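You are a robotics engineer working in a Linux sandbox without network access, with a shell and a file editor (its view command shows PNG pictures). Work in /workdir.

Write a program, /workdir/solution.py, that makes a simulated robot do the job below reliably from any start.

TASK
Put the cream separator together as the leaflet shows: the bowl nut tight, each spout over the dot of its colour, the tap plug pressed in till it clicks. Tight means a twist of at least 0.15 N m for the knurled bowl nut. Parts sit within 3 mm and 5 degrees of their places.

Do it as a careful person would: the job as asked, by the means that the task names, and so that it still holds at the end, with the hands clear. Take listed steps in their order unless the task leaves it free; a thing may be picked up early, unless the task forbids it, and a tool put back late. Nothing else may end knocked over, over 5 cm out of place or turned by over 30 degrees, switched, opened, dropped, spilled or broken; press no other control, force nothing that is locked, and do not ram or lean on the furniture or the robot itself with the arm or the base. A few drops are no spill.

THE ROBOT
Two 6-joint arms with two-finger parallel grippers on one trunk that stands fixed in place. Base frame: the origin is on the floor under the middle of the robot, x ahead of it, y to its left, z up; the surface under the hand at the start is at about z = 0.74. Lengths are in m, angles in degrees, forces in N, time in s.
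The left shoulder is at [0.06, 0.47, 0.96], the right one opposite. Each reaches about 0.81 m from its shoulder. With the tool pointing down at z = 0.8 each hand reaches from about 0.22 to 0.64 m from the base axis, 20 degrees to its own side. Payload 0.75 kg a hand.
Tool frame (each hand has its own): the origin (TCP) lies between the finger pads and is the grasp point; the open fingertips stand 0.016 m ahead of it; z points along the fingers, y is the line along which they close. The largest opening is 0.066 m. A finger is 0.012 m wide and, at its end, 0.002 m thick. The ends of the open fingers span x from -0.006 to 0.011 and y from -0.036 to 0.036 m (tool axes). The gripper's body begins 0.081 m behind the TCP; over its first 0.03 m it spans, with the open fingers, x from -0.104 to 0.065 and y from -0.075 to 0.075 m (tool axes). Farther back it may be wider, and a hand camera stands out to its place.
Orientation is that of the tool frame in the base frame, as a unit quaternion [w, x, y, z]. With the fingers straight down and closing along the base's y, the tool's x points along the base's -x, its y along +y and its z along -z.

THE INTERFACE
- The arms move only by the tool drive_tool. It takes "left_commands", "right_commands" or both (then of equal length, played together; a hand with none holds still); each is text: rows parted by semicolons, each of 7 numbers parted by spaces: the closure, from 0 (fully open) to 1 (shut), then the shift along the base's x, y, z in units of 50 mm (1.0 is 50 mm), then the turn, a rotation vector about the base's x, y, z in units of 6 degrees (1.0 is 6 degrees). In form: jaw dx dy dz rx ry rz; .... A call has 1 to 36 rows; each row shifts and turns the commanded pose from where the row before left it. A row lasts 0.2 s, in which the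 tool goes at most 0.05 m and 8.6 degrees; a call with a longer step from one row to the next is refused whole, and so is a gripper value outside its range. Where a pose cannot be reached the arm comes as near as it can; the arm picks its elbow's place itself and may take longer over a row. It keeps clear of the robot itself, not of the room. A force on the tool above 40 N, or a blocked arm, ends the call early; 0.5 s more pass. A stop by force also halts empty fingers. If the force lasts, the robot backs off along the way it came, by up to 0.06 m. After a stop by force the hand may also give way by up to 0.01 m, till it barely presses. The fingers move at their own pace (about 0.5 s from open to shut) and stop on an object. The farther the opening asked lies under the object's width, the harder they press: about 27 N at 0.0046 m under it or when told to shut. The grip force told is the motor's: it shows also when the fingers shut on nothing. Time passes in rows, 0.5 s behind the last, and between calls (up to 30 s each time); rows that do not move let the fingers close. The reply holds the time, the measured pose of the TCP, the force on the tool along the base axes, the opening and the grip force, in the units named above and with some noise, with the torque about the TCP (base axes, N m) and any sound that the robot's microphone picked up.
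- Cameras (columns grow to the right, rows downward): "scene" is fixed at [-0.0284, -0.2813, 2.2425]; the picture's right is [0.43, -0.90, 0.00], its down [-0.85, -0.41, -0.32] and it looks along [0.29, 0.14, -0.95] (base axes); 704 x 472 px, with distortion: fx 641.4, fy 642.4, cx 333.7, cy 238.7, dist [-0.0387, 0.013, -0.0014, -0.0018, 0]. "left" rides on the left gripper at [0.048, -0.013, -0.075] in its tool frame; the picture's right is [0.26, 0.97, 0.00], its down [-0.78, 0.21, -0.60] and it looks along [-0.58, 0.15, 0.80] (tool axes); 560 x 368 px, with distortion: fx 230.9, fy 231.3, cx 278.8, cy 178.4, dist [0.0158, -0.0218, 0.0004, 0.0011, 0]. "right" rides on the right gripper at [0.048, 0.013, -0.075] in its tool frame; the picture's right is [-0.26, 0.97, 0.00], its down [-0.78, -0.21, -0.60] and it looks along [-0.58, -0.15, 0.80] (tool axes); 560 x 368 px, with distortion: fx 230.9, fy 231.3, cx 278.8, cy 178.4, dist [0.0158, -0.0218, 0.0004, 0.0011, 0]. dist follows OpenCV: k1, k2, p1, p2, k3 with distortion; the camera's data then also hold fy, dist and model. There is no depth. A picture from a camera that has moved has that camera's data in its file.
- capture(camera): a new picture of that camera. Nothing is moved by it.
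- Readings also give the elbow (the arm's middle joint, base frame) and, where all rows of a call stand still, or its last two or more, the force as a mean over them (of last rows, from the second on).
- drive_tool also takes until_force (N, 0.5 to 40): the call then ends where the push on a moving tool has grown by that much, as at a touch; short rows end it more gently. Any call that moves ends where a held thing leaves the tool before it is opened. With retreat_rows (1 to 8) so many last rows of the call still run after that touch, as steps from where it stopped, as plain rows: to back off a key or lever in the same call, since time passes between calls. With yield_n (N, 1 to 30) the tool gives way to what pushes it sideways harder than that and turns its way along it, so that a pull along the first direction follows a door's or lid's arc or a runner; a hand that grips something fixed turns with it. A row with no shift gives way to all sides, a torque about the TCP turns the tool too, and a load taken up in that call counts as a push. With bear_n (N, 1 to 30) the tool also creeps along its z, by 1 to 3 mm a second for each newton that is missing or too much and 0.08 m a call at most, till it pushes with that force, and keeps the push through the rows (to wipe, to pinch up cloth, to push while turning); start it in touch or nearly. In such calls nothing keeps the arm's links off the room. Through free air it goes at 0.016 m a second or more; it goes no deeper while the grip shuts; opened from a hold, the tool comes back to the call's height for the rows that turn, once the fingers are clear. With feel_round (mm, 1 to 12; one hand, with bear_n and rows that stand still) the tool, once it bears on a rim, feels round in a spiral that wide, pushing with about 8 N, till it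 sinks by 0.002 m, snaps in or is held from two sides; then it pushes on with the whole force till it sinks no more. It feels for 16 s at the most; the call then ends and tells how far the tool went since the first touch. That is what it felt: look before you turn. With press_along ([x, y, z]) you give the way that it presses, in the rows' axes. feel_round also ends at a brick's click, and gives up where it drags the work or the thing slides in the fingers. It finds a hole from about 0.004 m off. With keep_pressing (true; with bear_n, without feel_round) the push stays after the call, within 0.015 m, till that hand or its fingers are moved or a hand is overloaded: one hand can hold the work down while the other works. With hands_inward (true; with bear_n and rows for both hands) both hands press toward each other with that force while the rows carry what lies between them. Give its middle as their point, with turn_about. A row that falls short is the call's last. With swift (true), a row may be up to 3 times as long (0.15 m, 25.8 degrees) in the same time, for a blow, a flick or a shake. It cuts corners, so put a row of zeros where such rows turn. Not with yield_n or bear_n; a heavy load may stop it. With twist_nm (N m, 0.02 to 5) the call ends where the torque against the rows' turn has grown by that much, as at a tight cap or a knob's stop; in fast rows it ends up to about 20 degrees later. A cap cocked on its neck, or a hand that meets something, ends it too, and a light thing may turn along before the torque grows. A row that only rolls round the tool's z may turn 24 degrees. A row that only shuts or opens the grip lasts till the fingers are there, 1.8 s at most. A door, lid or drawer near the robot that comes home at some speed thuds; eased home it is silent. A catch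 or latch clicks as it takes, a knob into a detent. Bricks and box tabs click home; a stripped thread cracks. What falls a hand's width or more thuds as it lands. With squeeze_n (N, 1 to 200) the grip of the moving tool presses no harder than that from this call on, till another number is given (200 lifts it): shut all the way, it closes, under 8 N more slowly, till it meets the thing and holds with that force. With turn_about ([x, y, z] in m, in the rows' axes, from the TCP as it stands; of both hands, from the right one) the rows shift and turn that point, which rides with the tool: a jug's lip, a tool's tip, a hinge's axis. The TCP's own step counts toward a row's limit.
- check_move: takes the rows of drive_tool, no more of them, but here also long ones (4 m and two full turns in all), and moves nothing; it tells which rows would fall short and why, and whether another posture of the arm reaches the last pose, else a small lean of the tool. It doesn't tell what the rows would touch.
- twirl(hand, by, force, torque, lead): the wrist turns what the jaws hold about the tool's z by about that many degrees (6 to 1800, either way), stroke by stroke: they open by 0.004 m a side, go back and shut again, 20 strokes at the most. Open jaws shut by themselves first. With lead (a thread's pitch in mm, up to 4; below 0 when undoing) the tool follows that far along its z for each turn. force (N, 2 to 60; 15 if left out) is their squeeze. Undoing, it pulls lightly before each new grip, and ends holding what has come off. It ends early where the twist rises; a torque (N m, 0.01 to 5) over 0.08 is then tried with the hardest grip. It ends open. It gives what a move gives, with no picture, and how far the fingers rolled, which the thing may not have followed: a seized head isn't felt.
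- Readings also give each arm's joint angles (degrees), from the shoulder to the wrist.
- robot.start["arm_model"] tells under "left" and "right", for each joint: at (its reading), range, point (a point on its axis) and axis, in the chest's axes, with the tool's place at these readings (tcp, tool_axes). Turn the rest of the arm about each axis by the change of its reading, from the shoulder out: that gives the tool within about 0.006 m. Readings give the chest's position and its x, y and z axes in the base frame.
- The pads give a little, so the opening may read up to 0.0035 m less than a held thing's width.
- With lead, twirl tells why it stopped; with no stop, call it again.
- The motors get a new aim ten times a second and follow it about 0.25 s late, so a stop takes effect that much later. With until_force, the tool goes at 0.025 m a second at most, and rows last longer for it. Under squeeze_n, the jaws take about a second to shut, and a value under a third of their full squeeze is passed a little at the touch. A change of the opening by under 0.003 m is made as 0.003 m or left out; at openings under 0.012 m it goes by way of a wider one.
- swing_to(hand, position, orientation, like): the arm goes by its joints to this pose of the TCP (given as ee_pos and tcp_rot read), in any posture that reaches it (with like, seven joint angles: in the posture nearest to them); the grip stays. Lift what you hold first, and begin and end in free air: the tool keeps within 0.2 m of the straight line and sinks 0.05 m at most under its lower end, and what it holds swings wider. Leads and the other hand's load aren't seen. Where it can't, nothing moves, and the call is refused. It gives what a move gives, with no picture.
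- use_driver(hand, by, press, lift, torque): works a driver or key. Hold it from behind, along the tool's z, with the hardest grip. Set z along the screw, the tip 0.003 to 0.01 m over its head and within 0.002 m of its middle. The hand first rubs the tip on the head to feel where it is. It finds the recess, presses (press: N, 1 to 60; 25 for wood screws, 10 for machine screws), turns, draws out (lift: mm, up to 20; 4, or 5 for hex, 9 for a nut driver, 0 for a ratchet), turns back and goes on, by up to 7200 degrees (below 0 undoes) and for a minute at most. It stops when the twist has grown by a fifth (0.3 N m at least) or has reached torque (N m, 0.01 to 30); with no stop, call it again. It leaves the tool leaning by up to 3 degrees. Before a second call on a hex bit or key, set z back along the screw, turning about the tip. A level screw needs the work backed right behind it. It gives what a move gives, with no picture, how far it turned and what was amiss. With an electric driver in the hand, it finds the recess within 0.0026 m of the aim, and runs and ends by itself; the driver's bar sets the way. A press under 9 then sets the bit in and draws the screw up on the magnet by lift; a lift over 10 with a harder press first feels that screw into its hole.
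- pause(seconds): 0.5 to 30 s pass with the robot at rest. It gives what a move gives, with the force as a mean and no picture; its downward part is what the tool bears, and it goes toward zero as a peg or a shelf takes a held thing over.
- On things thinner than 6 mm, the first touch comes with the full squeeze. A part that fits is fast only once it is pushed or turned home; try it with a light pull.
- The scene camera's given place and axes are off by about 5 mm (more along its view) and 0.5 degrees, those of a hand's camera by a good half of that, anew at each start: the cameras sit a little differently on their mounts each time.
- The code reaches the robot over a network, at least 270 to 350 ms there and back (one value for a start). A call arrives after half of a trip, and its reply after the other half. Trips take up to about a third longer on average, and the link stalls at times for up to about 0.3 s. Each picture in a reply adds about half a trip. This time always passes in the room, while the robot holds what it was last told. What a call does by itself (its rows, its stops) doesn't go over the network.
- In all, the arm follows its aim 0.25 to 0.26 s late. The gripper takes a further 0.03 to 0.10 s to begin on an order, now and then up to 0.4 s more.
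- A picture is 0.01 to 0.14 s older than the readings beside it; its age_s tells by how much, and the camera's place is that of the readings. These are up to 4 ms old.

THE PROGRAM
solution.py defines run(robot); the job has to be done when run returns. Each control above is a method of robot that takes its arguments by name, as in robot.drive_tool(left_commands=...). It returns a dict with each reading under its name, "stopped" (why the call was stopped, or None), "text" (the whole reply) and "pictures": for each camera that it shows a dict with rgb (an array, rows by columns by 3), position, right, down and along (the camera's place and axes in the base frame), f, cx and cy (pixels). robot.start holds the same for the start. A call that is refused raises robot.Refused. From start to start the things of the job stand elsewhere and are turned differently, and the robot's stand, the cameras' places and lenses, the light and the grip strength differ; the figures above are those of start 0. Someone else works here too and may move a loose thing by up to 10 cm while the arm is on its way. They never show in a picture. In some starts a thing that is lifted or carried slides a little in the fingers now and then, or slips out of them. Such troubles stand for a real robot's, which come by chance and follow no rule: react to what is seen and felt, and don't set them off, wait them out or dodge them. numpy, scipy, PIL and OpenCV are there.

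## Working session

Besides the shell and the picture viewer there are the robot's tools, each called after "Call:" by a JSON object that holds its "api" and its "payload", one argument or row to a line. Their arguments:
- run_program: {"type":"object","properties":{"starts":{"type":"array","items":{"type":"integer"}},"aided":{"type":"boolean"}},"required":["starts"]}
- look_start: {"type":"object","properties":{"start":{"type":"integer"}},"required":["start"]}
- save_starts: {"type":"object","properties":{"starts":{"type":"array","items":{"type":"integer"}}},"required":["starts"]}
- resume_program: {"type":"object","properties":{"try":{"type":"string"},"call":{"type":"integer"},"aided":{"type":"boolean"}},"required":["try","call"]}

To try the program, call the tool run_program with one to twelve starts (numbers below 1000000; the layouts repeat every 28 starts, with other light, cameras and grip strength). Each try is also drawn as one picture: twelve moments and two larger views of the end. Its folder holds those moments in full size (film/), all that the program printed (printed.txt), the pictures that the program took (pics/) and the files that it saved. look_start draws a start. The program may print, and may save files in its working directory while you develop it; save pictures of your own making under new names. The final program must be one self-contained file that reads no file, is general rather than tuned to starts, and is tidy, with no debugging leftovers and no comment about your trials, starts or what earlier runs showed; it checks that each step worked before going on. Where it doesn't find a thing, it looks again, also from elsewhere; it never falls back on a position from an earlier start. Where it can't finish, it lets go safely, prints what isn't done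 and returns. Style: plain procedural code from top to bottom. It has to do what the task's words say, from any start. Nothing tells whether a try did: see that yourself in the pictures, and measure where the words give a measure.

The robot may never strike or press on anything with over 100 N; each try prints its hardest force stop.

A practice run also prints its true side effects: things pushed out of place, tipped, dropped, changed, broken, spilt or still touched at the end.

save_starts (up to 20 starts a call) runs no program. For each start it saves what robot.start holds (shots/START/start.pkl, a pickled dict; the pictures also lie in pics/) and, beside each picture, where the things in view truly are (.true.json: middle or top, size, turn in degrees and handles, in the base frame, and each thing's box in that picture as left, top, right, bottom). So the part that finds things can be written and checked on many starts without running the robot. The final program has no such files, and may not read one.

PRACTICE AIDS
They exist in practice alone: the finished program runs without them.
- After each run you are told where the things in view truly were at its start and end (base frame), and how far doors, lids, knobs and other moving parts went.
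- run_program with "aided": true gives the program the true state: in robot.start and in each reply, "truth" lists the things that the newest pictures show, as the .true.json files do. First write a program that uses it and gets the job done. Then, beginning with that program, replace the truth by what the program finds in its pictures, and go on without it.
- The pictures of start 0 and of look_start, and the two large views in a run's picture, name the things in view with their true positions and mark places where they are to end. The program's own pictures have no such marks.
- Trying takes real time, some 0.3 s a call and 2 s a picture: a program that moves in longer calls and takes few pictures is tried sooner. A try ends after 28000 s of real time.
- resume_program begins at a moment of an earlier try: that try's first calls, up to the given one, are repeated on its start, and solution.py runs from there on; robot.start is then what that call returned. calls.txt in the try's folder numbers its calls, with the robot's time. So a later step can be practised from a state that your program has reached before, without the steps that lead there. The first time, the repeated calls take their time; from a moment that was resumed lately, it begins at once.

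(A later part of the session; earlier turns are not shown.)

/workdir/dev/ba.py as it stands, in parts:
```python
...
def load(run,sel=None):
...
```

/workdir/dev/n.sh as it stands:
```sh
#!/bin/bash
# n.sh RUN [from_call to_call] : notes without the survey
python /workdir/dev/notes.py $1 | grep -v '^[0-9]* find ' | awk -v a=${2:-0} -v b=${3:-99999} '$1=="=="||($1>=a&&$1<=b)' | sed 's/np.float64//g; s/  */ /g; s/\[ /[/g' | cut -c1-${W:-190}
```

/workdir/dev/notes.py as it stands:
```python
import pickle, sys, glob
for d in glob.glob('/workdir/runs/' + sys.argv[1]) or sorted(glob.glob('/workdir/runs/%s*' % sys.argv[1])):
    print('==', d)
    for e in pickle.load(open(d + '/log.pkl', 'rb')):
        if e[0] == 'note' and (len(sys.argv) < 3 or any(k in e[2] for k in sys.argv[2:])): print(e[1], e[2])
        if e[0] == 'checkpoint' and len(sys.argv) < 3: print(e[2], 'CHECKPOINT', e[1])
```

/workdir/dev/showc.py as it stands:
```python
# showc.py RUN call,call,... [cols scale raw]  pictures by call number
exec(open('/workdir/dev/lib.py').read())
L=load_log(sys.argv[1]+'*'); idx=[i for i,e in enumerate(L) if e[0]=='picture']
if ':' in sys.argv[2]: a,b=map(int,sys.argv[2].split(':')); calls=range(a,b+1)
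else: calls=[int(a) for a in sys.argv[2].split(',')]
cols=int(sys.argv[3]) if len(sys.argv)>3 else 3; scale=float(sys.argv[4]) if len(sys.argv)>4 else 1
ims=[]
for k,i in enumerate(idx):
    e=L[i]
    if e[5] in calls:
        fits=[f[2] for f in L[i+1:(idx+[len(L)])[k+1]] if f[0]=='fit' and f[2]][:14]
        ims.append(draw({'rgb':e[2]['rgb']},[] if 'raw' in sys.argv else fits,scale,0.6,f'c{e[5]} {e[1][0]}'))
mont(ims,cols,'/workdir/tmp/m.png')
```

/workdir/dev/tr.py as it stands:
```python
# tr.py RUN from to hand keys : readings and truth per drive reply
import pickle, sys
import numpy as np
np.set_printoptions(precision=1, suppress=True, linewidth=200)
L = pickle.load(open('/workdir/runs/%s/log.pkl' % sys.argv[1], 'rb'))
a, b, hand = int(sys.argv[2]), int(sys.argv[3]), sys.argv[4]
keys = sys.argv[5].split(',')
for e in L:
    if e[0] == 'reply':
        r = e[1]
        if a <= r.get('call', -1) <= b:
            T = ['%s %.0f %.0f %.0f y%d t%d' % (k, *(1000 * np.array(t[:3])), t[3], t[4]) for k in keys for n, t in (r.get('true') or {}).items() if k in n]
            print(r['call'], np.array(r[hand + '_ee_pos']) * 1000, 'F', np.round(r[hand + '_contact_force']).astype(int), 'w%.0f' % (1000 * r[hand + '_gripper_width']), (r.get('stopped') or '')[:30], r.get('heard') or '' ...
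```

Call:
{"api": "run_program", "payload": {
  "starts": [32,33,54,41,52,53,46,36,55,51,38,28],
  "aided": true
}}

```text
start 32: the program ran to its end; ended at 1023 s after 441 calls; force stops 0; side effects: none; picture: runs/027_start32/film.png
truly, at the start (base frame, m): bowl base middle [0.563, 0.347, 0.783], turned -167.0 degrees; sealing ring middle [0.291, 0.332, 0.76], turned -93.0 degrees; cone disc middle [0.286, 0.242, 0.772], turned -93.0 degrees; cone disc middle [0.282, 0.152, 0.772], turned -93.0 degrees; cone disc middle [0.277, 0.062, 0.772], turned -93.0 degrees; cone disc middle [0.38, 0.327, 0.772], turned -93.0 degrees; cone disc middle [0.376, 0.237, 0.772], turned -93.0 degrees; cone disc middle [0.372, 0.148, 0.772], turned -93.0 degrees; brass top disc middle [0.367, 0.058, 0.777], turned -93.0 degrees; bowl hood middle [0.532, 0.089, 0.773], turned -64.0 degrees; skim milk spout middle [0.331, -0.268, 0.769], turned -15.0 degrees; cream spout middle [0.315, -0.462, 0.761], turned -110.0 degrees; float chamber middle [0.511, -0.319, 0.763], turned -70.0 degrees; milk float middle [0.536, 0.248, 0.753], turned -83.0 degrees; milk tank middle [0.521, -0.553, 0.78], turned 145.0 degrees; knurled bowl nut middle [0.563, 0.173, 0.746], turned 99.0 degrees
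truly, at the end (base frame, m): cone disc middle [0.286, 0.242, 0.772], turned -93.0 degrees; cone disc middle [0.282, 0.152, 0.772], turned -93.0 degrees; cone disc middle [0.277, 0.062, 0.772], turned -93.0 degrees; cone disc middle [0.38, 0.327, 0.772], turned -93.0 degrees; cone disc middle [0.376, 0.237, 0.772], turned -93.0 degrees; cone disc middle [0.372, 0.148, 0.772], turned -93.0 degrees; brass top disc middle [0.367, 0.058, 0.777], turned -93.0 degrees; skim milk spout middle [0.388, -0.074, 0.858], turned 124.0 degrees; cream spout middle [0.387, -0.127, 0.9], turned -125.0 degrees; float chamber middle [0.406, -0.101, 0.936], turned 26.0 degrees; milk tank middle [0.405, -0.102, 0.991], turned -107.0 degrees; tap plug middle [0.405, -0.102, 1.004], turned -169.0 degrees; draining board middle [0.329, 0.195, 0.763], turned -93.0 degrees; separator crank middle [0.53, -0.162, 0.792], turned to 0.0 degrees (shut 0.0, open 360.0)
truly, parts that move: separator crank turns from 0 (shut) to 360 (open) degrees: 0 at the start, 0 to 0 on the way, 0 at the end

start 33: the program ran to its end; ended at 1101 s after 477 calls; force stops 0; side effects: none; picture: runs/027_start33/film.png
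truly, at the start (base frame, m): bowl base middle [0.517, 0.238, 0.783], turned 151.0 degrees; sealing ring middle [0.302, 0.293, 0.76], turned -86.0 degrees; cone disc middle [0.308, 0.204, 0.772], turned -86.0 degrees; cone disc middle [0.313, 0.114, 0.772], turned -86.0 degrees; cone disc middle [0.319, 0.024, 0.772], turned -86.0 degrees; cone disc middle [0.392, 0.299, 0.772], turned -86.0 degrees; cone disc middle [0.397, 0.209, 0.772], turned -86.0 degrees; cone disc middle [0.403, 0.119, 0.772], turned -86.0 degrees; brass top disc middle [0.408, 0.03, 0.777], turned -86.0 degrees; bowl hood middle [0.547, 0.05, 0.773], turned 37.0 degrees; skim milk spout middle [0.438, -0.289, 0.769], turned -3.0 degrees; cream spout middle [0.361, -0.505, 0.761], turned -73.0 degrees; float chamber middle [0.619, -0.368, 0.763], turned -74.0 degrees; milk float middle [0.613, 0.154, 0.753], turned 99.0 degrees; milk tank middle [0.564, -0.621, 0.78], turned -55.0 degrees; knurled bowl nut middle [0.529, 0.354, 0.746], turned 111.0 degrees
truly, at the end (base frame, m): cone disc middle [0.307, 0.204, 0.772], turned -86.0 degrees; cone disc middle [0.313, 0.114, 0.772], turned -86.0 degrees; cone disc middle [0.319, 0.024, 0.772], turned -86.0 degrees; cone disc middle [0.392, 0.299, 0.772], turned -86.0 degrees; cone disc middle [0.397, 0.209, 0.772], turned -86.0 degrees; cone disc middle [0.403, 0.119, 0.772], turned -86.0 degrees; brass top disc middle [0.408, 0.03, 0.777], turned -86.0 degrees; skim milk spout middle [0.436, -0.124, 0.858], turned 125.0 degrees; cream spout middle [0.437, -0.176, 0.9], turned -125.0 degrees; float chamber middle [0.455, -0.149, 0.936], turned 19.0 degrees; milk tank middle [0.456, -0.148, 0.991], turned 16.0 degrees; tap plug middle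 [0.565, -0.097, 0.758], turned -58.0 degrees; separator crank middle [0.58, -0.212, 0.792], turned to 0.0 degrees (shut 0.0, open 360.0); draining board middle [0.355, 0.162, 0.763], turned -86.0 degrees; tap stand middle [0.31, -0.15, 0.75], turned -90.0 degrees
truly, parts that move: separator crank turns from 0 (shut) to 360 (open) degrees: 0 at the start, 0 to 0 on the way, 0 at the end
fit_part chamber a part is no longer where it was
fit_part plug no hand can bring it home
fit_part plug no hand can bring it home
fit_part plug no hand can bring it home
CRASH RuntimeError('no hand can bring it home')

start 54: the program ran to its end; ended at 1088 s after 478 calls; force stops 0; side effects: none; picture: runs/027_start54/film.png
truly, at the start (base frame, m): bowl base middle [0.59, 0.101, 0.783], turned 91.0 degrees; sealing ring middle [0.309, 0.37, 0.76], turned -91.0 degrees; cone disc middle [0.307, 0.28, 0.772], turned -91.0 degrees; cone disc middle [0.306, 0.19, 0.772], turned -91.0 degrees; cone disc middle [0.305, 0.1, 0.772], turned -91.0 degrees; cone disc middle [0.399, 0.369, 0.772], turned -91.0 degrees; cone disc middle [0.397, 0.279, 0.772], turned -91.0 degrees; cone disc middle [0.396, 0.189, 0.772], turned -91.0 degrees; brass top disc middle [0.395, 0.099, 0.777], turned -91.0 degrees; bowl hood middle [0.606, 0.244, 0.773], turned -91.0 degrees; skim milk spout middle [0.376, -0.188, 0.769], turned 107.0 degrees; cream spout middle [0.385, -0.444, 0.761], turned -71.0 degrees; float chamber middle [0.549, -0.263, 0.763], turned -28.0 degrees; milk float middle [0.54, 0.363, 0.753], turned 128.0 degrees; milk tank middle [0.575, -0.463, 0.78], turned 5.0 degrees; knurled bowl nut middle [0.531, 0.228, 0.746], turned -141.0 degrees
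truly, at the end (base frame, m): cone disc middle [0.307, 0.28, 0.772], turned -91.0 degrees; cone disc middle [0.306, 0.19, 0.772], turned -91.0 degrees; cone disc middle [0.305, 0.1, 0.772], turned -91.0 degrees; cone disc middle [0.397, 0.279, 0.772], turned -91.0 degrees; cone disc middle [0.396, 0.189, 0.772], turned -91.0 degrees; brass top disc middle [0.395, 0.099, 0.777], turned -91.0 degrees; skim milk spout middle [0.437, -0.024, 0.858], turned 125.0 degrees; cream spout middle [0.438, -0.077, 0.9], turned -125.0 degrees; float chamber middle [0.456, -0.05, 0.936], turned 50.0 degrees; milk tank middle [0.456, -0.05, 0.991], turned -12.0 degrees; tap plug middle [0.456, -0.05, 1.004], turned -124.0 degrees; draining board middle [0.352, 0.235, 0.763], turned -91.0 degrees
truly, parts that move: separator crank turns from 0 (shut) to 360 (open) degrees: 0 at the start, 0 to 0 on the way, 0 at the end
fit_part ring it does not sit right

start 41: the program ran to its end; ended at 1122 s after 467 calls; force stops 1, the hardest at 43 N; side effects: none; picture: runs/027_start41/film.png
truly, at the start (base frame, m): bowl base middle [0.508, 0.099, 0.783], turned -139.0 degrees; sealing ring middle [0.268, 0.35, 0.76], turned -85.0 degrees; cone disc middle [0.276, 0.26, 0.772], turned -85.0 degrees; cone disc middle [0.284, 0.17, 0.772], turned -85.0 degrees; cone disc middle [0.291, 0.081, 0.772], turned -85.0 degrees; cone disc middle [0.358, 0.357, 0.772], turned -85.0 degrees; cone disc middle [0.366, 0.268, 0.772], turned -85.0 degrees; cone disc middle [0.373, 0.178, 0.772], turned -85.0 degrees; brass top disc middle [0.381, 0.088, 0.777], turned -85.0 degrees; bowl hood middle [0.556, 0.228, 0.773], turned 53.0 degrees; skim milk spout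 middle [0.372, -0.215, 0.769], turned 178.0 degrees; cream spout middle [0.345, -0.432, 0.761], turned 154.0 degrees; float chamber middle [0.641, -0.198, 0.763], turned -164.0 degrees; milk float middle [0.553, 0.329, 0.753], turned 125.0 degrees; milk tank middle [0.546, -0.407, 0.78], turned 5.0 degrees; knurled bowl nut middle [0.482, 0.37, 0.746], turned -52.0 degrees
truly, at the end (base frame, m): cone disc middle [0.284, 0.17, 0.772], turned -85.0 degrees; cone disc middle [0.291, 0.081, 0.772], turned -85.0 degrees; cone disc middle [0.358, 0.357, 0.772], turned -85.0 degrees; cone disc middle [0.366, 0.268, 0.772], turned -85.0 degrees; cone disc middle [0.373, 0.178, 0.772], turned -85.0 degrees; brass top disc middle [0.381, 0.088, 0.777], turned -85.0 degrees; skim milk spout middle [0.387, -0.024, 0.858], turned 125.0 degrees; cream spout middle [0.387, -0.076, 0.9], turned -126.0 degrees; float chamber middle [0.405, -0.051, 0.936], turned -140.0 degrees; milk tank middle [0.405, -0.052, 0.991], turned -12.0 degrees; tap plug middle [0.405, -0.052, 1.004], turned -142.0 degrees; draining board middle [0.325, 0.219, 0.763], turned -85.0 degrees; separator crank middle [0.53, -0.112, 0.792], turned to 0.0 degrees (shut 0.0, open 360.0)
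truly, parts that move: separator crank turns from 0 (shut) to 360 (open) degrees: 0 at the start, 0 to 0 on the way, 0 at the end
fit_part nut it does not sit right

start 52: the program ran to its end; ended at 1209 s after 501 calls; force stops 0; side effects: none; picture: runs/027_start52/film.png
truly, at the start (base frame, m): bowl base middle [0.507, -0.007, 0.783], turned -121.0 degrees; sealing ring middle [0.26, 0.273, 0.76], turned -91.0 degrees; cone disc middle [0.258, 0.183, 0.772], turned -91.0 degrees; cone disc middle [0.257, 0.093, 0.772], turned -91.0 degrees; cone disc middle [0.255, 0.003, 0.772], turned -91.0 degrees; cone disc middle [0.35, 0.271, 0.772], turned -91.0 degrees; cone disc middle [0.348, 0.181, 0.772], turned -91.0 degrees; cone disc middle [0.347, 0.091, 0.772], turned -91.0 degrees; brass top disc middle [0.345, 0.001, 0.777], turned -91.0 degrees; bowl hood middle [0.443, 0.1, 0.773], turned -92.0 degrees; skim milk spout middle [0.281, -0.318, 0.769], turned -15.0 degrees; cream spout middle [0.287, -0.534, 0.761], turned -107.0 degrees; float chamber middle [0.58, -0.284, 0.763], turned -65.0 degrees; milk float middle [0.531, 0.194, 0.753], turned -82.0 degrees; milk tank middle [0.499, -0.57, 0.78], turned -36.0 degrees; knurled bowl nut middle [0.457, 0.227, 0.746], turned -112.0 degrees
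truly, at the end (base frame, m): cone disc middle [0.258, 0.183, 0.772], turned -91.0 degrees; cone disc middle [0.257, 0.093, 0.772], turned -91.0 degrees; cone disc middle [0.255, 0.003, 0.772], turned -91.0 degrees; cone disc middle [0.35, 0.271, 0.772], turned -91.0 degrees; cone disc middle [0.348, 0.181, 0.772], turned -91.0 degrees; cone disc middle [0.347, 0.091, 0.772], turned -91.0 degrees; brass top disc middle [0.345, 0.001, 0.777], turned -91.0 degrees; skim milk spout middle [0.337, -0.124, 0.858], turned 126.0 degrees; cream spout middle [0.338, -0.176, 0.9], turned -126.0 degrees; float chamber middle [0.358, -0.151, 0.936], turned -19.0 degrees; milk tank middle [0.357, -0.152, 0.991], turned -32.0 degrees; tap plug middle [0.357, -0.152, 1.004], turned -164.0 degrees; separator crank middle [0.48, -0.212, 0.792], turned to 0.0 degrees (shut 0.0, open 360.0); draining board middle [0.303, 0.137, 0.763], turned -91.0 degrees; tap stand middle [0.21, -0.15, 0.75], turned -90.0 degrees
truly, parts that move: separator crank turns from 0 (shut) to 360 (open) degrees: 0 at the start, 0 to 0 on the way, 0 at the end
lay_out_plug a part is no longer where it was

start 53: the program ran to its end; ended at 766 s after 351 calls; force stops 0; side effects: none; picture: runs/027_start53/film.png
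truly, at the start (base frame, m): bowl base middle [0.493, 0.042, 0.783], turned -89.0 degrees; sealing ring middle [0.26, 0.331, 0.76], turned -81.0 degrees; cone disc middle [0.274, 0.243, 0.772], turned -81.0 degrees; cone disc middle [0.289, 0.154, 0.772], turned -81.0 degrees; cone disc middle [0.303, 0.065, 0.772], turned -81.0 degrees; cone disc middle [0.348, 0.346, 0.772], turned -81.0 degrees; cone disc middle [0.363, 0.257, 0.772], turned -81.0 degrees; cone disc middle [0.378, 0.168, 0.772], turned -81.0 degrees; brass top disc middle [0.392, 0.079, 0.777], turned -81.0 degrees; bowl hood middle [0.497, 0.152, 0.773], turned 177.0 degrees; skim milk spout middle [0.281, -0.268, 0.769], turned -15.0 degrees; cream spout middle [0.278, -0.461, 0.761], turned -72.0 degrees; float chamber middle [0.611, -0.213, 0.763], turned -82.0 degrees; milk float middle [0.504, 0.358, 0.753], turned 57.0 degrees; milk tank middle [0.472, -0.48, 0.78], turned -170.0 degrees; knurled bowl nut middle [0.484, 0.248, 0.746], turned -82.0 degrees
truly, at the end (base frame, m): bowl base middle [0.355, -0.1, 0.871], turned -151.0 degrees; sealing ring middle [0.355, -0.101, 0.835], turned -17.0 degrees; cone disc middle [0.274, 0.243, 0.772], turned -81.0 degrees; cone disc middle [0.289, 0.154, 0.772], turned -81.0 degrees; cone disc middle [0.303, 0.065, 0.772], turned -81.0 degrees; cone disc middle [0.348, 0.346, 0.772], turned -81.0 degrees; cone disc middle [0.363, 0.257, 0.772], turned -81.0 degrees; cone disc middle [0.378, 0.168, 0.772], turned -81.0 degrees; brass top disc middle [0.392, 0.079, 0.777], turned -81.0 degrees; bowl hood middle [0.355, -0.1, 0.871], turned -177.0 degrees; skim milk spout middle [0.281, -0.268, 0.769], turned -15.0 degrees; cream spout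 middle [0.278, -0.461, 0.761], turned -72.0 degrees; float chamber middle [0.611, -0.213, 0.763], turned -82.0 degrees; milk float middle [0.504, 0.358, 0.753], turned 57.0 degrees; milk tank middle [0.472, -0.48, 0.78], turned -170.0 degrees; knurled bowl nut middle [0.355, -0.1, 0.91], turned -123.0 degrees
tighten it does not run down
tighten it does not run down
tighten it does not run down
CRASH RuntimeError('it does not run down')

start 46: the program ran to its end; ended at 1008 s after 422 calls; force stops 0; side effects: none; picture: runs/027_start46/film.png
truly, at the start (base frame, m): bowl base middle [0.492, 0.259, 0.783], turned -98.0 degrees; sealing ring middle [0.305, 0.52, 0.76], turned -90.0 degrees; cone disc middle [0.305, 0.43, 0.772], turned -90.0 degrees; cone disc middle [0.305, 0.34, 0.772], turned -90.0 degrees; cone disc middle [0.305, 0.25, 0.772], turned -90.0 degrees; cone disc middle [0.395, 0.52, 0.772], turned -90.0 degrees; cone disc middle [0.395, 0.43, 0.772], turned -90.0 degrees; cone disc middle [0.395, 0.34, 0.772], turned -90.0 degrees; brass top disc middle [0.395, 0.25, 0.777], turned -90.0 degrees; bowl hood middle [0.489, 0.377, 0.773], turned 3.0 degrees; skim milk spout middle [0.303, -0.097, 0.769], turned -7.0 degrees; cream spout middle [0.326, -0.323, 0.761], turned -92.0 degrees; float chamber middle [0.565, -0.088, 0.763], turned -99.0 degrees; milk float middle [0.438, 0.616, 0.753], turned -168.0 degrees; milk tank middle [0.538, -0.281, 0.78], turned -119.0 degrees; tap plug middle [0.285, 0.142, 0.75], turned 33.0 degrees
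truly, at the end (base frame, m): cone disc middle [0.305, 0.43, 0.772], turned -90.0 degrees; cone disc middle [0.305, 0.34, 0.772], turned -90.0 degrees; cone disc middle [0.305, 0.25, 0.772], turned -90.0 degrees; cone disc middle [0.395, 0.52, 0.772], turned -90.0 degrees; cone disc middle [0.395, 0.43, 0.772], turned -90.0 degrees; cone disc middle [0.395, 0.34, 0.772], turned -90.0 degrees; brass top disc middle [0.395, 0.25, 0.777], turned -90.0 degrees; skim milk spout middle [0.385, 0.125, 0.858], turned 128.0 degrees; cream spout middle [0.386, 0.073, 0.9], turned -125.0 degrees; float chamber middle [0.405, 0.1, 0.936], turned -93.0 degrees; milk tank middle [0.405, 0.101, 0.991], turned -11.0 degrees; tap plug middle [0.405, 0.101, 1.004], turned -85.0 degrees; draining board middle [0.35, 0.385, 0.763], turned -90.0 degrees; leaflet middle [0.744, 0.445, 0.873], turned -88.0 degrees

start 36: the program ran to its end; ended at 1251 s after 565 calls; force stops 0; side effects: none; picture: runs/027_start36/film.png
truly, at the start (base frame, m): bowl base middle [0.576, -0.005, 0.783], turned -179.0 degrees; sealing ring middle [0.308, 0.291, 0.76], turned -80.0 degrees; cone disc middle [0.324, 0.203, 0.772], turned -80.0 degrees; cone disc middle [0.34, 0.114, 0.772], turned -80.0 degrees; cone disc middle [0.356, 0.025, 0.772], turned -80.0 degrees; cone disc middle [0.396, 0.307, 0.772], turned -80.0 degrees; cone disc middle [0.412, 0.219, 0.772], turned -80.0 degrees; cone disc middle [0.428, 0.13, 0.772], turned -80.0 degrees; brass top disc middle [0.445, 0.042, 0.777], turned -80.0 degrees; bowl hood middle [0.583, 0.142, 0.773], turned -86.0 degrees; skim milk spout middle [0.381, -0.318, 0.769], turned -15.0 degrees; cream spout middle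 [0.336, -0.525, 0.761], turned -79.0 degrees; float chamber middle [0.615, -0.344, 0.763], turned -171.0 degrees; milk float middle [0.605, 0.305, 0.753], turned -16.0 degrees; milk tank middle [0.564, -0.611, 0.78], turned 130.0 degrees; knurled bowl nut middle [0.614, 0.374, 0.746], turned -127.0 degrees
truly, at the end (base frame, m): cone disc middle [0.324, 0.203, 0.772], turned -80.0 degrees; cone disc middle [0.34, 0.114, 0.772], turned -80.0 degrees; cone disc middle [0.356, 0.025, 0.772], turned -80.0 degrees; cone disc middle [0.396, 0.307, 0.772], turned -80.0 degrees; cone disc middle [0.412, 0.219, 0.772], turned -80.0 degrees; cone disc middle [0.428, 0.13, 0.772], turned -80.0 degrees; brass top disc middle [0.445, 0.042, 0.777], turned -80.0 degrees; skim milk spout middle [0.437, -0.125, 0.858], turned 126.0 degrees; cream spout middle [0.438, -0.177, 0.9], turned -125.0 degrees; float chamber middle [0.456, -0.15, 0.936], turned -153.0 degrees; milk tank middle [0.455, -0.15, 0.991], turned -157.0 degrees; tap plug middle [0.455, -0.15, 1.004], turned -129.0 degrees; separator crank middle [0.58, -0.212, 0.792], turned to 0.0 degrees (shut 0.0, open 360.0); draining board middle [0.376, 0.166, 0.763], turned -80.0 degrees; tap stand middle [0.31, -0.15, 0.75], turned -90.0 degrees
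truly, parts that move: separator crank turns from 0 (shut) to 360 (open) degrees: 0 at the start, 0 to 0 on the way, 0 at the end
fit_part base it does not go in

start 55: the program ran to its end; ended at 1268 s after 535 calls; force stops 0; side effects: none; picture: runs/027_start55/film.png
truly, at the start (base frame, m): bowl base middle [0.472, 0.028, 0.783], turned -88.0 degrees; sealing ring middle [0.227, 0.258, 0.76], turned -87.0 degrees; cone disc middle [0.233, 0.168, 0.772], turned -87.0 degrees; cone disc middle [0.238, 0.079, 0.772], turned -87.0 degrees; cone disc middle [0.244, -0.011, 0.772], turned -87.0 degrees; cone disc middle [0.317, 0.264, 0.772], turned -87.0 degrees; cone disc middle [0.323, 0.174, 0.772], turned -87.0 degrees; cone disc middle [0.328, 0.084, 0.772], turned -87.0 degrees; brass top disc middle [0.333, -0.006, 0.777], turned -87.0 degrees; bowl hood middle [0.446, 0.165, 0.773], turned 74.0 degrees; skim milk spout middle [0.362, -0.288, 0.769], turned -167.0 degrees; cream spout middle [0.262, -0.496, 0.761], turned 74.0 degrees; float chamber middle [0.548, -0.336, 0.763], turned -133.0 degrees; milk float middle [0.445, 0.358, 0.753], turned 75.0 degrees; milk tank middle [0.527, -0.538, 0.78], turned -108.0 degrees; knurled bowl nut middle [0.497, 0.259, 0.746], turned -17.0 degrees
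truly, at the end (base frame, m): cone disc middle [0.238, 0.079, 0.772], turned -87.0 degrees; cone disc middle [0.244, -0.011, 0.772], turned -87.0 degrees; cone disc middle [0.317, 0.264, 0.772], turned -87.0 degrees; cone disc middle [0.323, 0.174, 0.772], turned -87.0 degrees; cone disc middle [0.328, 0.084, 0.772], turned -87.0 degrees; brass top disc middle [0.333, -0.006, 0.777], turned -87.0 degrees; skim milk spout middle [0.374, -0.156, 0.858], turned -167.0 degrees; cream spout middle [0.43, -0.168, 0.9], turned -36.0 degrees; float chamber middle [0.405, -0.148, 0.936], turned -35.0 degrees; milk float middle [0.405, -0.147, 0.937], turned -155.0 degrees; milk tank middle [0.605, -0.4, 0.78], turned -117.0 degrees; separator crank middle [0.53, -0.212, 0.792], turned to 0.0 degrees (shut 0.0, open 360.0); tap stand middle [0.26, -0.15, 0.75], turned -90.0 degrees; leaflet middle [0.693, 0.249, 0.873], turned -90.0 degrees; draining board middle [0.28, 0.126, 0.763], turned -87.0 degrees
truly, parts that move: separator crank turns from 0 (shut) to 360 (open) degrees: 0 at the start, 0 to 0 on the way, 0 at the end
fit_part float a part is no longer where it was
press_plug the plug does not click
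press_plug stopped in row 6 (right hand): the held thing left the tool; the commanded pose is now the measured one
press_plug the tank is nowhere to be seen
CRASH RuntimeError('the tank is nowhere to be seen')

start 51: the program ran to its end; ended at 1206 s after 531 calls; force stops 0; side effects: none; picture: runs/027_start51/film.png
truly, at the start (base frame, m): bowl base middle [0.596, 0.058, 0.783], turned 10.0 degrees; sealing ring middle [0.359, 0.338, 0.76], turned -92.0 degrees; cone disc middle [0.355, 0.248, 0.772], turned -92.0 degrees; cone disc middle [0.352, 0.158, 0.772], turned -92.0 degrees; cone disc middle [0.348, 0.068, 0.772], turned -92.0 degrees; cone disc middle [0.449, 0.334, 0.772], turned -92.0 degrees; cone disc middle [0.445, 0.244, 0.772], turned -92.0 degrees; cone disc middle [0.441, 0.154, 0.772], turned -92.0 degrees; brass top disc middle [0.438, 0.064, 0.777], turned -92.0 degrees; bowl hood middle [0.549, 0.18, 0.773], turned -82.0 degrees; skim milk spout middle [0.431, -0.268, 0.769], turned -15.0 degrees; cream spout middle [0.416, -0.448, 0.761], turned -98.0 degrees; float chamber middle [0.679, -0.273, 0.763], turned 60.0 degrees; milk float middle [0.586, 0.405, 0.753], turned 27.0 degrees; milk tank middle [0.624, -0.488, 0.78], turned -28.0 degrees; knurled bowl nut middle [0.574, 0.276, 0.746], turned 41.0 degrees
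truly, at the end (base frame, m): cone disc middle [0.355, 0.248, 0.772], turned -92.0 degrees; cone disc middle [0.352, 0.158, 0.772], turned -92.0 degrees; cone disc middle [0.348, 0.068, 0.772], turned -92.0 degrees; cone disc middle [0.449, 0.334, 0.772], turned -92.0 degrees; cone disc middle [0.445, 0.244, 0.772], turned -92.0 degrees; cone disc middle [0.441, 0.154, 0.772], turned -92.0 degrees; brass top disc middle [0.438, 0.064, 0.777], turned -92.0 degrees; skim milk spout middle [0.486, -0.074, 0.858], turned 124.0 degrees; cream spout middle [0.485, -0.126, 0.9], turned -125.0 degrees; float chamber middle [0.503, -0.1, 0.936], turned 83.0 degrees; milk tank middle [0.504, -0.101, 0.991], turned 8.0 degrees; tap plug middle [0.504, -0.101, 1.004], turned -3.0 degrees; draining board middle [0.398, 0.201, 0.763], turned -92.0 degrees
set_spouts a cup has jumped out of its seat

start 38: the program ran to its end; ended at 1129 s after 473 calls; force stops 0; side effects: none; picture: runs/027_start38/film.png
truly, at the start (base frame, m): bowl base middle [0.539, 0.073, 0.783], turned -109.0 degrees; sealing ring middle [0.278, 0.357, 0.76], turned -94.0 degrees; cone disc middle [0.272, 0.267, 0.772], turned -94.0 degrees; cone disc middle [0.267, 0.177, 0.772], turned -94.0 degrees; cone disc middle [0.261, 0.087, 0.772], turned -94.0 degrees; cone disc middle [0.368, 0.351, 0.772], turned -94.0 degrees; cone disc middle [0.362, 0.262, 0.772], turned -94.0 degrees; cone disc middle [0.357, 0.172, 0.772], turned -94.0 degrees; brass top disc middle [0.351, 0.082, 0.777], turned -94.0 degrees; bowl hood middle [0.482, 0.22, 0.773], turned -103.0 degrees; skim milk spout middle [0.339, -0.26, 0.769], turned 9.0 degrees; cream spout middle [0.314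, -0.451, 0.761], turned -127.0 degrees; float chamber middle [0.566, -0.296, 0.763], turned -33.0 degrees; milk float middle [0.505, 0.343, 0.753], turned -166.0 degrees; milk tank middle [0.537, -0.529, 0.78], turned -21.0 degrees; knurled bowl nut middle [0.562, 0.169, 0.746], turned -26.0 degrees
truly, at the end (base frame, m): cone disc middle [0.272, 0.267, 0.772], turned -94.0 degrees; cone disc middle [0.267, 0.177, 0.772], turned -94.0 degrees; cone disc middle [0.261, 0.087, 0.772], turned -94.0 degrees; cone disc middle [0.368, 0.351, 0.772], turned -94.0 degrees; cone disc middle [0.362, 0.262, 0.772], turned -94.0 degrees; cone disc middle [0.357, 0.172, 0.772], turned -94.0 degrees; brass top disc middle [0.351, 0.082, 0.777], turned -94.0 degrees; skim milk spout middle [0.387, -0.074, 0.858], turned 125.0 degrees; cream spout middle [0.386, -0.127, 0.9], turned -126.0 degrees; float chamber middle [0.404, -0.102, 0.936], turned -13.0 degrees; milk tank middle [0.404, -0.103, 0.991], turned -29.0 degrees; tap plug middle [0.404, -0.103, 1.004], turned -125.0 degrees; draining board middle [0.314, 0.219, 0.763], turned -94.0 degrees; separator crank middle [0.53, -0.162, 0.792], turned to 0.0 degrees (shut 0.0, open 360.0)
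truly, parts that move: separator crank turns from 0 (shut) to 360 (open) degrees: 0 at the start, 0 to 0 on the way, 0 at the end
fit_part ring it does not show in the hand

start 28: the program ran to its end; ended at 1117 s after 478 calls; force stops 0; side effects: none; picture: runs/027_start28/film.png
truly, at the start (base frame, m): bowl base middle [0.517, 0.075, 0.783], turned -105.0 degrees; sealing ring middle [0.278, 0.307, 0.76], turned -91.0 degrees; cone disc middle [0.276, 0.217, 0.772], turned -91.0 degrees; cone disc middle [0.273, 0.127, 0.772], turned -91.0 degrees; cone disc middle [0.271, 0.037, 0.772], turned -91.0 degrees; cone disc middle [0.368, 0.305, 0.772], turned -91.0 degrees; cone disc middle [0.366, 0.215, 0.772], turned -91.0 degrees; cone disc middle [0.363, 0.125, 0.772], turned -91.0 degrees; brass top disc middle [0.361, 0.035, 0.777], turned -91.0 degrees; bowl hood middle [0.523, 0.25, 0.773], turned -43.0 degrees; skim milk spout middle [0.311, -0.238, 0.769], turned 91.0 degrees; cream spout middle [0.275, -0.442, 0.761], turned -58.0 degrees; float chamber middle [0.469, -0.316, 0.763], turned -115.0 degrees; milk float middle [0.295, 0.411, 0.753], turned 21.0 degrees; milk tank middle [0.479, -0.492, 0.78], turned -174.0 degrees; knurled bowl nut middle [0.579, 0.353, 0.746], turned 136.0 degrees
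truly, at the end (base frame, m): cone disc middle [0.276, 0.216, 0.772], turned -91.0 degrees; cone disc middle [0.273, 0.126, 0.772], turned -91.0 degrees; cone disc middle [0.272, 0.036, 0.772], turned -91.0 degrees; cone disc middle [0.368, 0.304, 0.772], turned -91.0 degrees; cone disc middle [0.365, 0.214, 0.772], turned -91.0 degrees; cone disc middle [0.363, 0.124, 0.772], turned -91.0 degrees; brass top disc middle [0.361, 0.034, 0.777], turned -91.0 degrees; skim milk spout middle [0.386, -0.074, 0.858], turned 125.0 degrees; cream spout middle [0.385, -0.126, 0.9], turned -125.0 degrees; float chamber middle [0.403, -0.1, 0.936], turned -10.0 degrees; milk tank middle [0.402, -0.1, 0.991], turned -152.0 degrees; tap plug middle [0.402, -0.1, 1.004], turned -73.0 degrees; draining board middle [0.319, 0.17, 0.763], turned -91.0 degrees; separator crank middle [0.53, -0.162, 0.792], turned to 0.0 degrees (shut 0.0, open 360.0)
truly, parts that move: separator crank turns from 0 (shut) to 360 (open) degrees: 0 at the start, 0 to 0 on the way, 0 at the end
fit_part nut a part is no longer where it was
tighten it does not run down
```

```bash
cd /workdir; W=200 dev/n.sh 027_start53 | sed -n '/plan nut/,$p' | cut -c1-170 | head -64; python dev/tr.py 027_start53 95 150 left nut,hood,base | awk 'NR%3==0' | cut -c1-170 | head -16
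```

```text
97 plan nut left 35 2.64
99 take look nut 0.78 [1.4 -0.5 -0.1 -0.1 -0. -0. ]
101 take look nut 0.79 [-0.2 -0.7 0. -0.3 -0.1 -0. ]
103 closed [-1. 0. -0.2] after [-1.7 1. -0.3] width 27.60 31.80
105 sight nut 0.86 moved [-0.7 0.2 0.5 0.2 -0.2 1.9] [None, None, None] w 27.60
107 sight nut 0.84 moved [-0.1 0.2 0.1 -0.3 -0.3 0.3] [None, None, 0.81] w 27.60
108 watch r nut 0.52 [0.61, 0.51, 0.73] [2.2 20.9 0.4 0. ] [2.1 21.1 0.4 0. ]
110 sight nut 0.80 moved [0. 0.1 0.2 -0. 0.3 0. ] [None, None, 0.82] w 27.60
111 watch r nut 0.49 [0.63, 0.47, 0.73] [0.3 4.6 0.7 0. ] [0.5 5.1 0.7 0. ]
112 down to 3.20 [0.5 0.1 5.8] [10.3, -18.9, -0.3]
113 watch r nut 0.60 [0.61, 0.51, 0.73] [0.5 5.8 0.1 0. ] [0.3 5.5 1.9 0. ]
116 inspect r nut 0.66 [0.6, 0.58, 0.69] [0.8 0.1 3. 0. ]
116 DONE fit the nut [('knurled bo', [0.355, -0.1], [0.913, 0.926], -67.0, 0)]
116 CHECKPOINT 3 fit the nut
116 strokes right (0, -90, 2.9, 1.3) 150.00 1.38
118 watch l nut 0.57 [0.54, None, None] [0.8 0.1 3. 0. ] [1.9 -0.4 2.6 0. ]
120 watch l nut 0.51 [0.47, None, None] [1.9 -0.4 2.6 0. ] [1.6 -0.4 2.1 0. ]
122 neck 1.00 32.00 [0.3 -0. -0.1]
125 watch r nut None [0.49, None, None] [1.6 -0.4 2.1 0. ] [1.6 -0.4 2.1 0. ]
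134 idle [0.05, 0.02, 0.02, 0.03, 0.08, -0.02, 0.03, 0.05]
138 stroke -150.00 gap 8.87 torque -0.00 w 26.00 hold 31.50 31.80 None [-0.0]
142 stroke -150.00 gap 8.25 torque -0.01 w 26.00 hold 31.50 31.40 None [-0.01]
146 stroke -150.00 gap 7.62 torque 0.04 w 26.00 hold 31.50 32.30 None [0.04]
149 watch l nut None [0.59, None, None] [1.6 -2.3 2.1 0. ] [1.5 -2.3 2.1 0. ]
151 stroke -150.00 gap 7.00 torque -0.02 w 26.00 hold 31.50 31.70 None [-0.02]
158 stroke -150.00 gap 6.37 torque 0.03 w 26.00 hold 31.50 31.90 None [0.03]
163 stroke -150.00 gap 5.75 torque 0.01 w 26.00 hold 31.50 31.10 None [0.01]
166 watch l nut None [0.56, None, None] [1.5 -4.2 2.1 0. ] [1.4 -4.2 2.1 0. ]
168 stroke -150.00 gap 5.12 torque -0.01 w 26.00 hold 31.50 31.70 None [-0.01]
172 stroke -150.00 gap 4.50 torque 0.05 w 26.00 hold 31.50 32.70 None [0.05]
176 stroke -150.00 gap 3.87 torque -0.01 w 26.00 hold 31.50 31.80 None [-0.01]
179 watch l nut None [0.61, None, None] [1.4 -6.1 2.1 0. ] [1.4 -6.1 2.1 0. ]
188 stroke -150.00 gap 3.24 torque 0.01 w 26.00 hold 31.50 31.90 None [-0.0, -0.01, -0.01, -0.05, -0.01, 0.07, 0.04, 0.01]
199 stroke -150.00 gap 2.62 torque 0.03 w 26.00 hold 31.50 31.90 None [-0.01, 0.02, 0.05, 0.08, -0.01, 0.02, 0.04, 0.03]
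210 stroke -150.00 gap 1.99 torque 0.05 w 26.00 hold 31.50 32.20 None [-0.03, -0.02, 0.08, -0.01, -0.06, 0.04, 0.05, 0.05]
213 watch l nut None [0.61, None, None] [1.4 -7.9 2.1 0. ] [1.4 -7.9 2.2 0. ]
223 stroke -150.00 gap 1.37 torque 0.06 w 26.00 hold 31.50 32.00 None [-0.02, 0.04, -0.02, 0.06, -0.07, 0.04, 0.02, 0.06]
226 watch l nut None [0.59, None, None] [1.4 -8.6 2.2 0. ] [1.3 -8.6 2.2 0. ]
235 stroke -150.00 gap 0.74 torque 0.07 w 26.00 hold 31.50 31.90 None [-0.01, 0.0, 0.01, -0.01, -0.06, 0.08, 0.05, 0.07]
238 watch l nut None [0.62, None, None] [1.3 -9.2 2.2 0. ] [1.3 -9.2 2.2 0. ]
247 stroke -150.00 gap 0.11 torque 0.02 w 26.00 hold 31.50 32.30 None [-0.01, 0.01, -0.0, 0.02, -0.04, 0.08, 0.02, 0.02]
250 watch l nut None [0.65, None, None] [1.3 -9.3 2.2 0. ] [1.3 -9.3 2.2 0. ]
259 stroke -150.00 gap -0.00 torque 0.15 w 26.00 hold 31.50 32.00 None [-0.04, -0.01, 0.02, -0.02, -0.03, 0.07, 0.03, 0.15]
262 watch l nut None [0.64, None, None] [1.3 -9.3 2.2 0. ] [1.3 -9.3 2.2 0. ]
266 stroke -45.50 gap -0.00 torque 0.37 w 26.00 hold 31.20 32.00 None [0.15, 0.34, 0.37]
268 watch l nut None [0.58, None, None] [1.3 -9.3 2.2 0. ] [1.3 -9.3 2.2 0. ]
270 watch r nut 0.47 [0.51, None, None] [1.3 -9.3 2.2 0. ] [2. -7.5 2.1 0. ]
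275 watch l nut None [0.6, None, None] [2. -7.5 2.1 0. ] [2. -7.5 2.1 0. ]
275 tight True 1.83 [0.9 -0.1 0.2 0. ]
275 TROUBLE tighten () it does not run down 
279 strokes right (0, -90, 2.9, 1.3) 150.00 1.38
281 watch l nut None [0.63, None, None] [2. -7.5 2.1 0. ] [2. -7.5 2.1 0. ]
283 watch l nut None [0.59, None, None] [2. -7.5 2.1 0. ] [2. -7.5 2.1 0. ]
285 neck 0.60 31.60 [0.5 -0.1 -0.5]
288 watch r nut 0.48 [0.47, None, None] [2. -7.5 2.1 0. ] [2.1 -6.7 2. 0. ]
297 idle [0.03, 0.02, -0.05, 0.06, 0.03, 0.03, 0.03, 0.07]
302 stroke -26.75 gap 2.64 torque 0.31 w 27.00 hold 31.10 31.70 None [0.39, 0.31]
305 watch r nut 0.50 [0.51, None, None] [2.1 -6.8 2. 0. ] [2.2 -6.3 2.2 0. ]
310 watch l nut None [0.64, None, None] [2.2 -6.3 2.2 0. ] [2.2 -6.3 2.2 0. ]
310 tight True 2.95 [0.9 -0.1 0.2 0. ]
310 TROUBLE tighten () it does not run down 
314 strokes right (0, -90, 2.9, 1.3) 150.00 1.38
316 watch l nut None [0.62, None, None] [2.2 -6.3 2.2 0. ] [2.2 -6.3 2.2 0. ]
318 watch l nut None [0.59, None, None] [2.2 -6.3 2.2 0. ] [2.2 -6.3 2.2 0. ]
98 [470.1 275.8 803.1] F [ 3 -1  4] w52   | hood 355 -99 838 y-169 t0; base 355 -100 828 y-136 t0
103 [482.4 242.2 758.3] F [-5  2  4] w28   | hood 355 -99 838 y-169 t0; base 355 -100 828 y-136 t0
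109 [358.7 -91.1 930.3] F [-2  3  2] w28   | nut 354 -98 918 y-68 t1; hood 355 -99 838 y-169 t0; base 355 -100 828 y-136 t0
115 [344.9 -66.  975.2] F [  9 -16   0] w42   | nut 355 -100 913 y-67 t0; hood 354 -99 838 y-165 t0; base 355 -100 828 y-136 t0
121 [356.  -88.1 893. ] F [-12  13   6] w50   | nut 355 -100 913 y-67 t0; hood 354 -99 838 y-165 t0; base 355 -100 828 y-136 t0
124 [353.9 -85.6 892.8] F [ 10 -11  11] w32   | nut 353 -98 913 y-68 t2; hood 353 -99 837 y-166 t2; base 354 -99 827 y-137 t2
128 [353.9 -85.5 892.9] F [ 7 -8 11] w32   | nut 353 -98 913 y-68 t2; hood 353 -99 837 y-166 t2; base 354 -99 827 y-137 t2
131 [353.9 -85.4 892.9] F [ 6 -7 11] w32   | nut 353 -98 913 y-68 t2; hood 353 -99 837 y-166 t2; base 354 -99 827 y-137 t2
134 [353.9 -85.4 892.9] F [ 5 -6 12] w32   | nut 353 -98 913 y-68 t2; hood 353 -99 837 y-166 t2; base 354 -99 827 y-137 t2
137 [354.  -85.6 893. ] F [ 3 -6 11] w32   | nut 353 -99 913 y-68 t2; hood 353 -99 837 y-166 t2; base 354 -100 827 y-137 t2
140 [354.9 -84.9 892.9] F [ 3 -4 11] w32   | nut 354 -98 912 y143 t2; hood 354 -98 837 y-166 t2; base 354 -99 827 y-137 t2
143 [354.8 -84.8 892.7] F [ 2 -3 12] w32   | nut 354 -97 912 y8 t2; hood 354 -98 837 y-166 t2; base 354 -99 827 y-138 t2
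146 [355.7 -84.3 892.8] F [ 4 -4 12] w32   | nut 355 -97 911 y-126 t2; hood 354 -98 837 y-166 t2; base 355 -99 827 y-138 t2
150 [354.  -85.4 893. ] F [ 2 -5 12] w32   | nut 353 -99 911 y-125 t2; hood 353 -99 837 y-166 t2; base 354 -100 827 y-138 t2
```

```bash
cd /workdir; export OMP_NUM_THREADS=1; python - <<'E'
import pickle,glob,time
for d in sorted(glob.glob('/workdir/runs/027*')):
    L=pickle.load(open(d+'/log.pkl','rb')); N=[e for e in L if e[0]=='note']
    f=lambda t:time.strftime('%H:%M',time.gmtime(t))
    print(d[14:],f(N[0][3]),' '.join('%s@%s/%d'%(e[2].split()[1][:3]+e[2].split()[3][:4],f(e[3]),e[4]) for e in N if e[2].startswith('DONE') and any(k in e[2][:26] for k in ('hood','tighten','tank','press'))),f(N[-1][3]), '| tight', [e[2][6:] for e in N if e[2].startswith('tight ')])
E
python dev/showc.py 027_start53 116,118,146,270,275,310 3 0.8 2>&1 | tail -3
```

```text
027_start28 09:58 fithood@10:04/210 tignut@10:22/633 fittank@10:29/916 prethe@10:32/1018 10:34 | tight ['True 1.84 [ 0.8 -0.1  0.1  0. ]', 'True 1.02 [ 0.8 -0.   0.1  0. ]']
027_start32 09:57 fithood@10:04/220 tignut@10:20/580 fittank@10:27/910 prethe@10:30/999 10:30 | tight ['True -0.50 [0.1 0.3 0.1 0. ]']
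027_start33 09:58 fithood@10:04/235 tignut@10:20/678 fittank@10:28/1054 10:29 | tight ['True 0.25 [ 0.4 -0.1  0.2  0. ]']
027_start36 09:57 fithood@10:07/397 tignut@10:23/790 fittank@10:31/1159 prethe@10:33/1222 10:33 | tight ['True 0.10 [0.8 0.  0.2 0. ]']
027_start38 09:58 fithood@10:06/296 tignut@10:19/672 fittank@10:26/987 prethe@10:29/1103 10:29 | tight ['True 1.56 [ 0.8 -0.1  0.1  0. ]']
027_start41 09:57 fithood@10:04/214 tignut@10:17/633 fittank@10:23/925 prethe@10:29/1095 10:29 | tight ['True 0.31 [ 0.5 -0.1  0.3  0. ]']
027_start46 09:57 fithood@10:03/208 tignut@10:19/579 fittank@10:26/880 prethe@10:29/984 10:29 | tight ['True 0.17 [ 0.8 -0.   0.3  0. ]']
027_start51 09:57 fithood@10:03/210 tignut@10:17/585 fittank@10:29/1102 prethe@10:31/1182 10:31 | tight ['True -0.39 [0.6 0.  0.1 0. ]']
027_start52 09:57 fithood@10:04/253 tignut@10:20/626 fittank@10:29/1025 prethe@10:32/1118 10:34 | tight ['True -0.48 [0.8 0.  0.2 0. ]']
027_start53 09:57 fithood@10:04/214 10:32 | tight ['True 1.83 [ 0.9 -0.1  0.2  0. ]', 'True 2.95 [ 0.9 -0.1  0.2  0. ]', 'True 3.50 [ 0.8 -0.1  0.2  0. ]']
027_start54 09:58 fithood@10:06/314 tignut@10:23/689 fittank@10:29/971 prethe@10:32/1063 10:32 | tight ['True 0.13 [0.6 0.1 0.1 0. ]']
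027_start55 09:57 fithood@10:04/217 tignut@10:17/569 fittank@10:27/992 10:33 | tight ['True 0.08 [0.9 0.1 0.2 0. ]']
```

View /workdir/tmp/m.png

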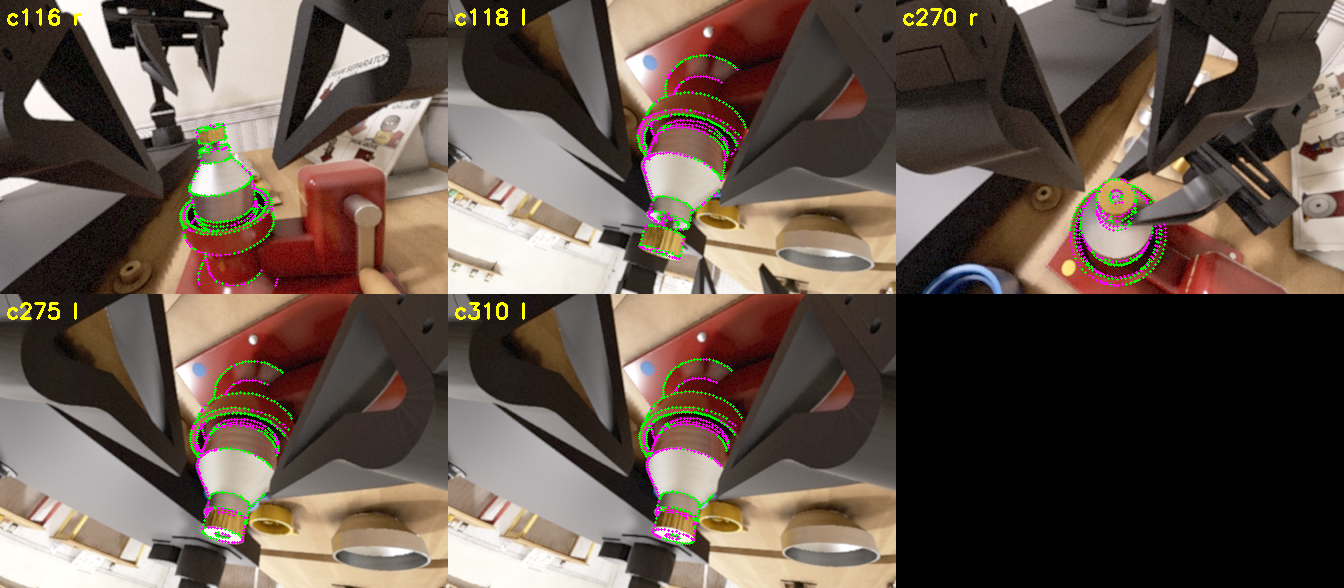

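```bash
cd /workdir; sed -n '/^def fit_pose/,/^def start_up/p' src/e_vision.py; cat dev/showc.py
```

```text
def fit_pose(view, name, edges=None, limit=60):
    """Fits a thing to the picture near where it is believed to be; None if too little of it shows."""
    T, A = predict(view, name)
    fit = {'T': T, 'prior': T, 'C': A @ STATE['P'] @ A.T}
    for reach in (None, 3, 2, 1.5):
        if reach == 2 and name in DOTS:
            swing_pipe(view, name, fit)
        if edges is not None:
            points, tangents = edges
        elif reach in (None, 3) or reach == 2 and name in DOTS:
            points, tangents = visible_edges(view, THINGS[name]['kind'], fit['T'])
            free = uncovered(view, name, carry(fit['T'], points))
            points, tangents, fit['shown'] = points[free], tangents[free], free.mean() if len(free) else 0
        if len(points) < 12:
            return None
        if reach is None:
            coarse_match(view, fit, points, tangents, limit)
            continue
        at, normals = edge_pixels(view, fit['T'], points, tangents)
        offsets, strength = nearest_edges(view, at, normals, reach)
        pull_to_edges(view, fit, points, at + offsets[:, None] * normals, normals, np.minimum(strength / 8, 1), 0.15 * reach + 0.2)
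    at, normals = edge_pixels(view, fit['T'], points, tangents)
    offsets, strength = nearest_edges(view, at, normals, 1.5)
    matches = np.minimum(strength / 5, 1) * np.exp(-(offsets / 0.9) ** 2)
    fit.update(quality=matches.mean(), count=len(points), outlying=matches[np.hypot(points[:, 0], points[:, 1]) > 0.065])
    fit['drawn'] = at, matches  #dbg
    return fit


def finger_edges(width):
    points, tangents = [], []
    for side in (1, -1):
        corners = (FINGER_EDGE + [0, width / 2, 0]) * [1, side, 1]
        for a, b, parts in zip(corners, corners[1:], (np.linspace(0.2, 0.95, 24), np.linspace(0.25, 0.75, 8), np.linspace(0.05, 0.8, 24))):
            points += [a + part * (b - a) for part in parts]
            tangents += [(b - a) / np.linalg.norm(b - a)] * len(parts)
    return np.array(points), np.array(tangents)


def calibrate_mount(view):
    """Finds how the camera sits on the hand from the outline of the open fingers."""
    view['clear'] = np.ones_like(view['clear'])
    fit = fit_pose(view, view['hand'], finger_edges(view['width']))
    view.pop('maps', None)
    if fit['quality'] > 0.7:
        absorb(view, view['hand'], dict(fit, information=4 * fit['information']))
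    view['clear'] = clear_of_fingers(view)
    record('mount', view['hand'], fit['quality'])  #dbg
    return fit['quality'] > 0.7


def start_up(robot):
# showc.py RUN call,call,... [cols scale raw]  pictures by call number
exec(open('/workdir/dev/lib.py').read())
L=load_log(sys.argv[1]+'*'); idx=[i for i,e in enumerate(L) if e[0]=='picture']
if ':' in sys.argv[2]: a,b=map(int,sys.argv[2].split(':')); calls=range(a,b+1)
else: calls=[int(a) for a in sys.argv[2].split(',')]
cols=int(sys.argv[3]) if len(sys.argv)>3 else 3; scale=float(sys.argv[4]) if len(sys.argv)>4 else 1
ims=[]
for k,i in enumerate(idx):
    e=L[i]
    if e[5] in calls:
        fits=[f[2] for f in L[i+1:(idx+[len(L)])[k+1]] if f[0]=='fit' and f[2]][:14]
        ims.append(draw({'rgb':e[2]['rgb']},[] if 'raw' in sys.argv else fits,scale,0.6,f'c{e[5]} {e[1][0]}'))
mont(ims,cols,'/workdir/tmp/m.png')
```

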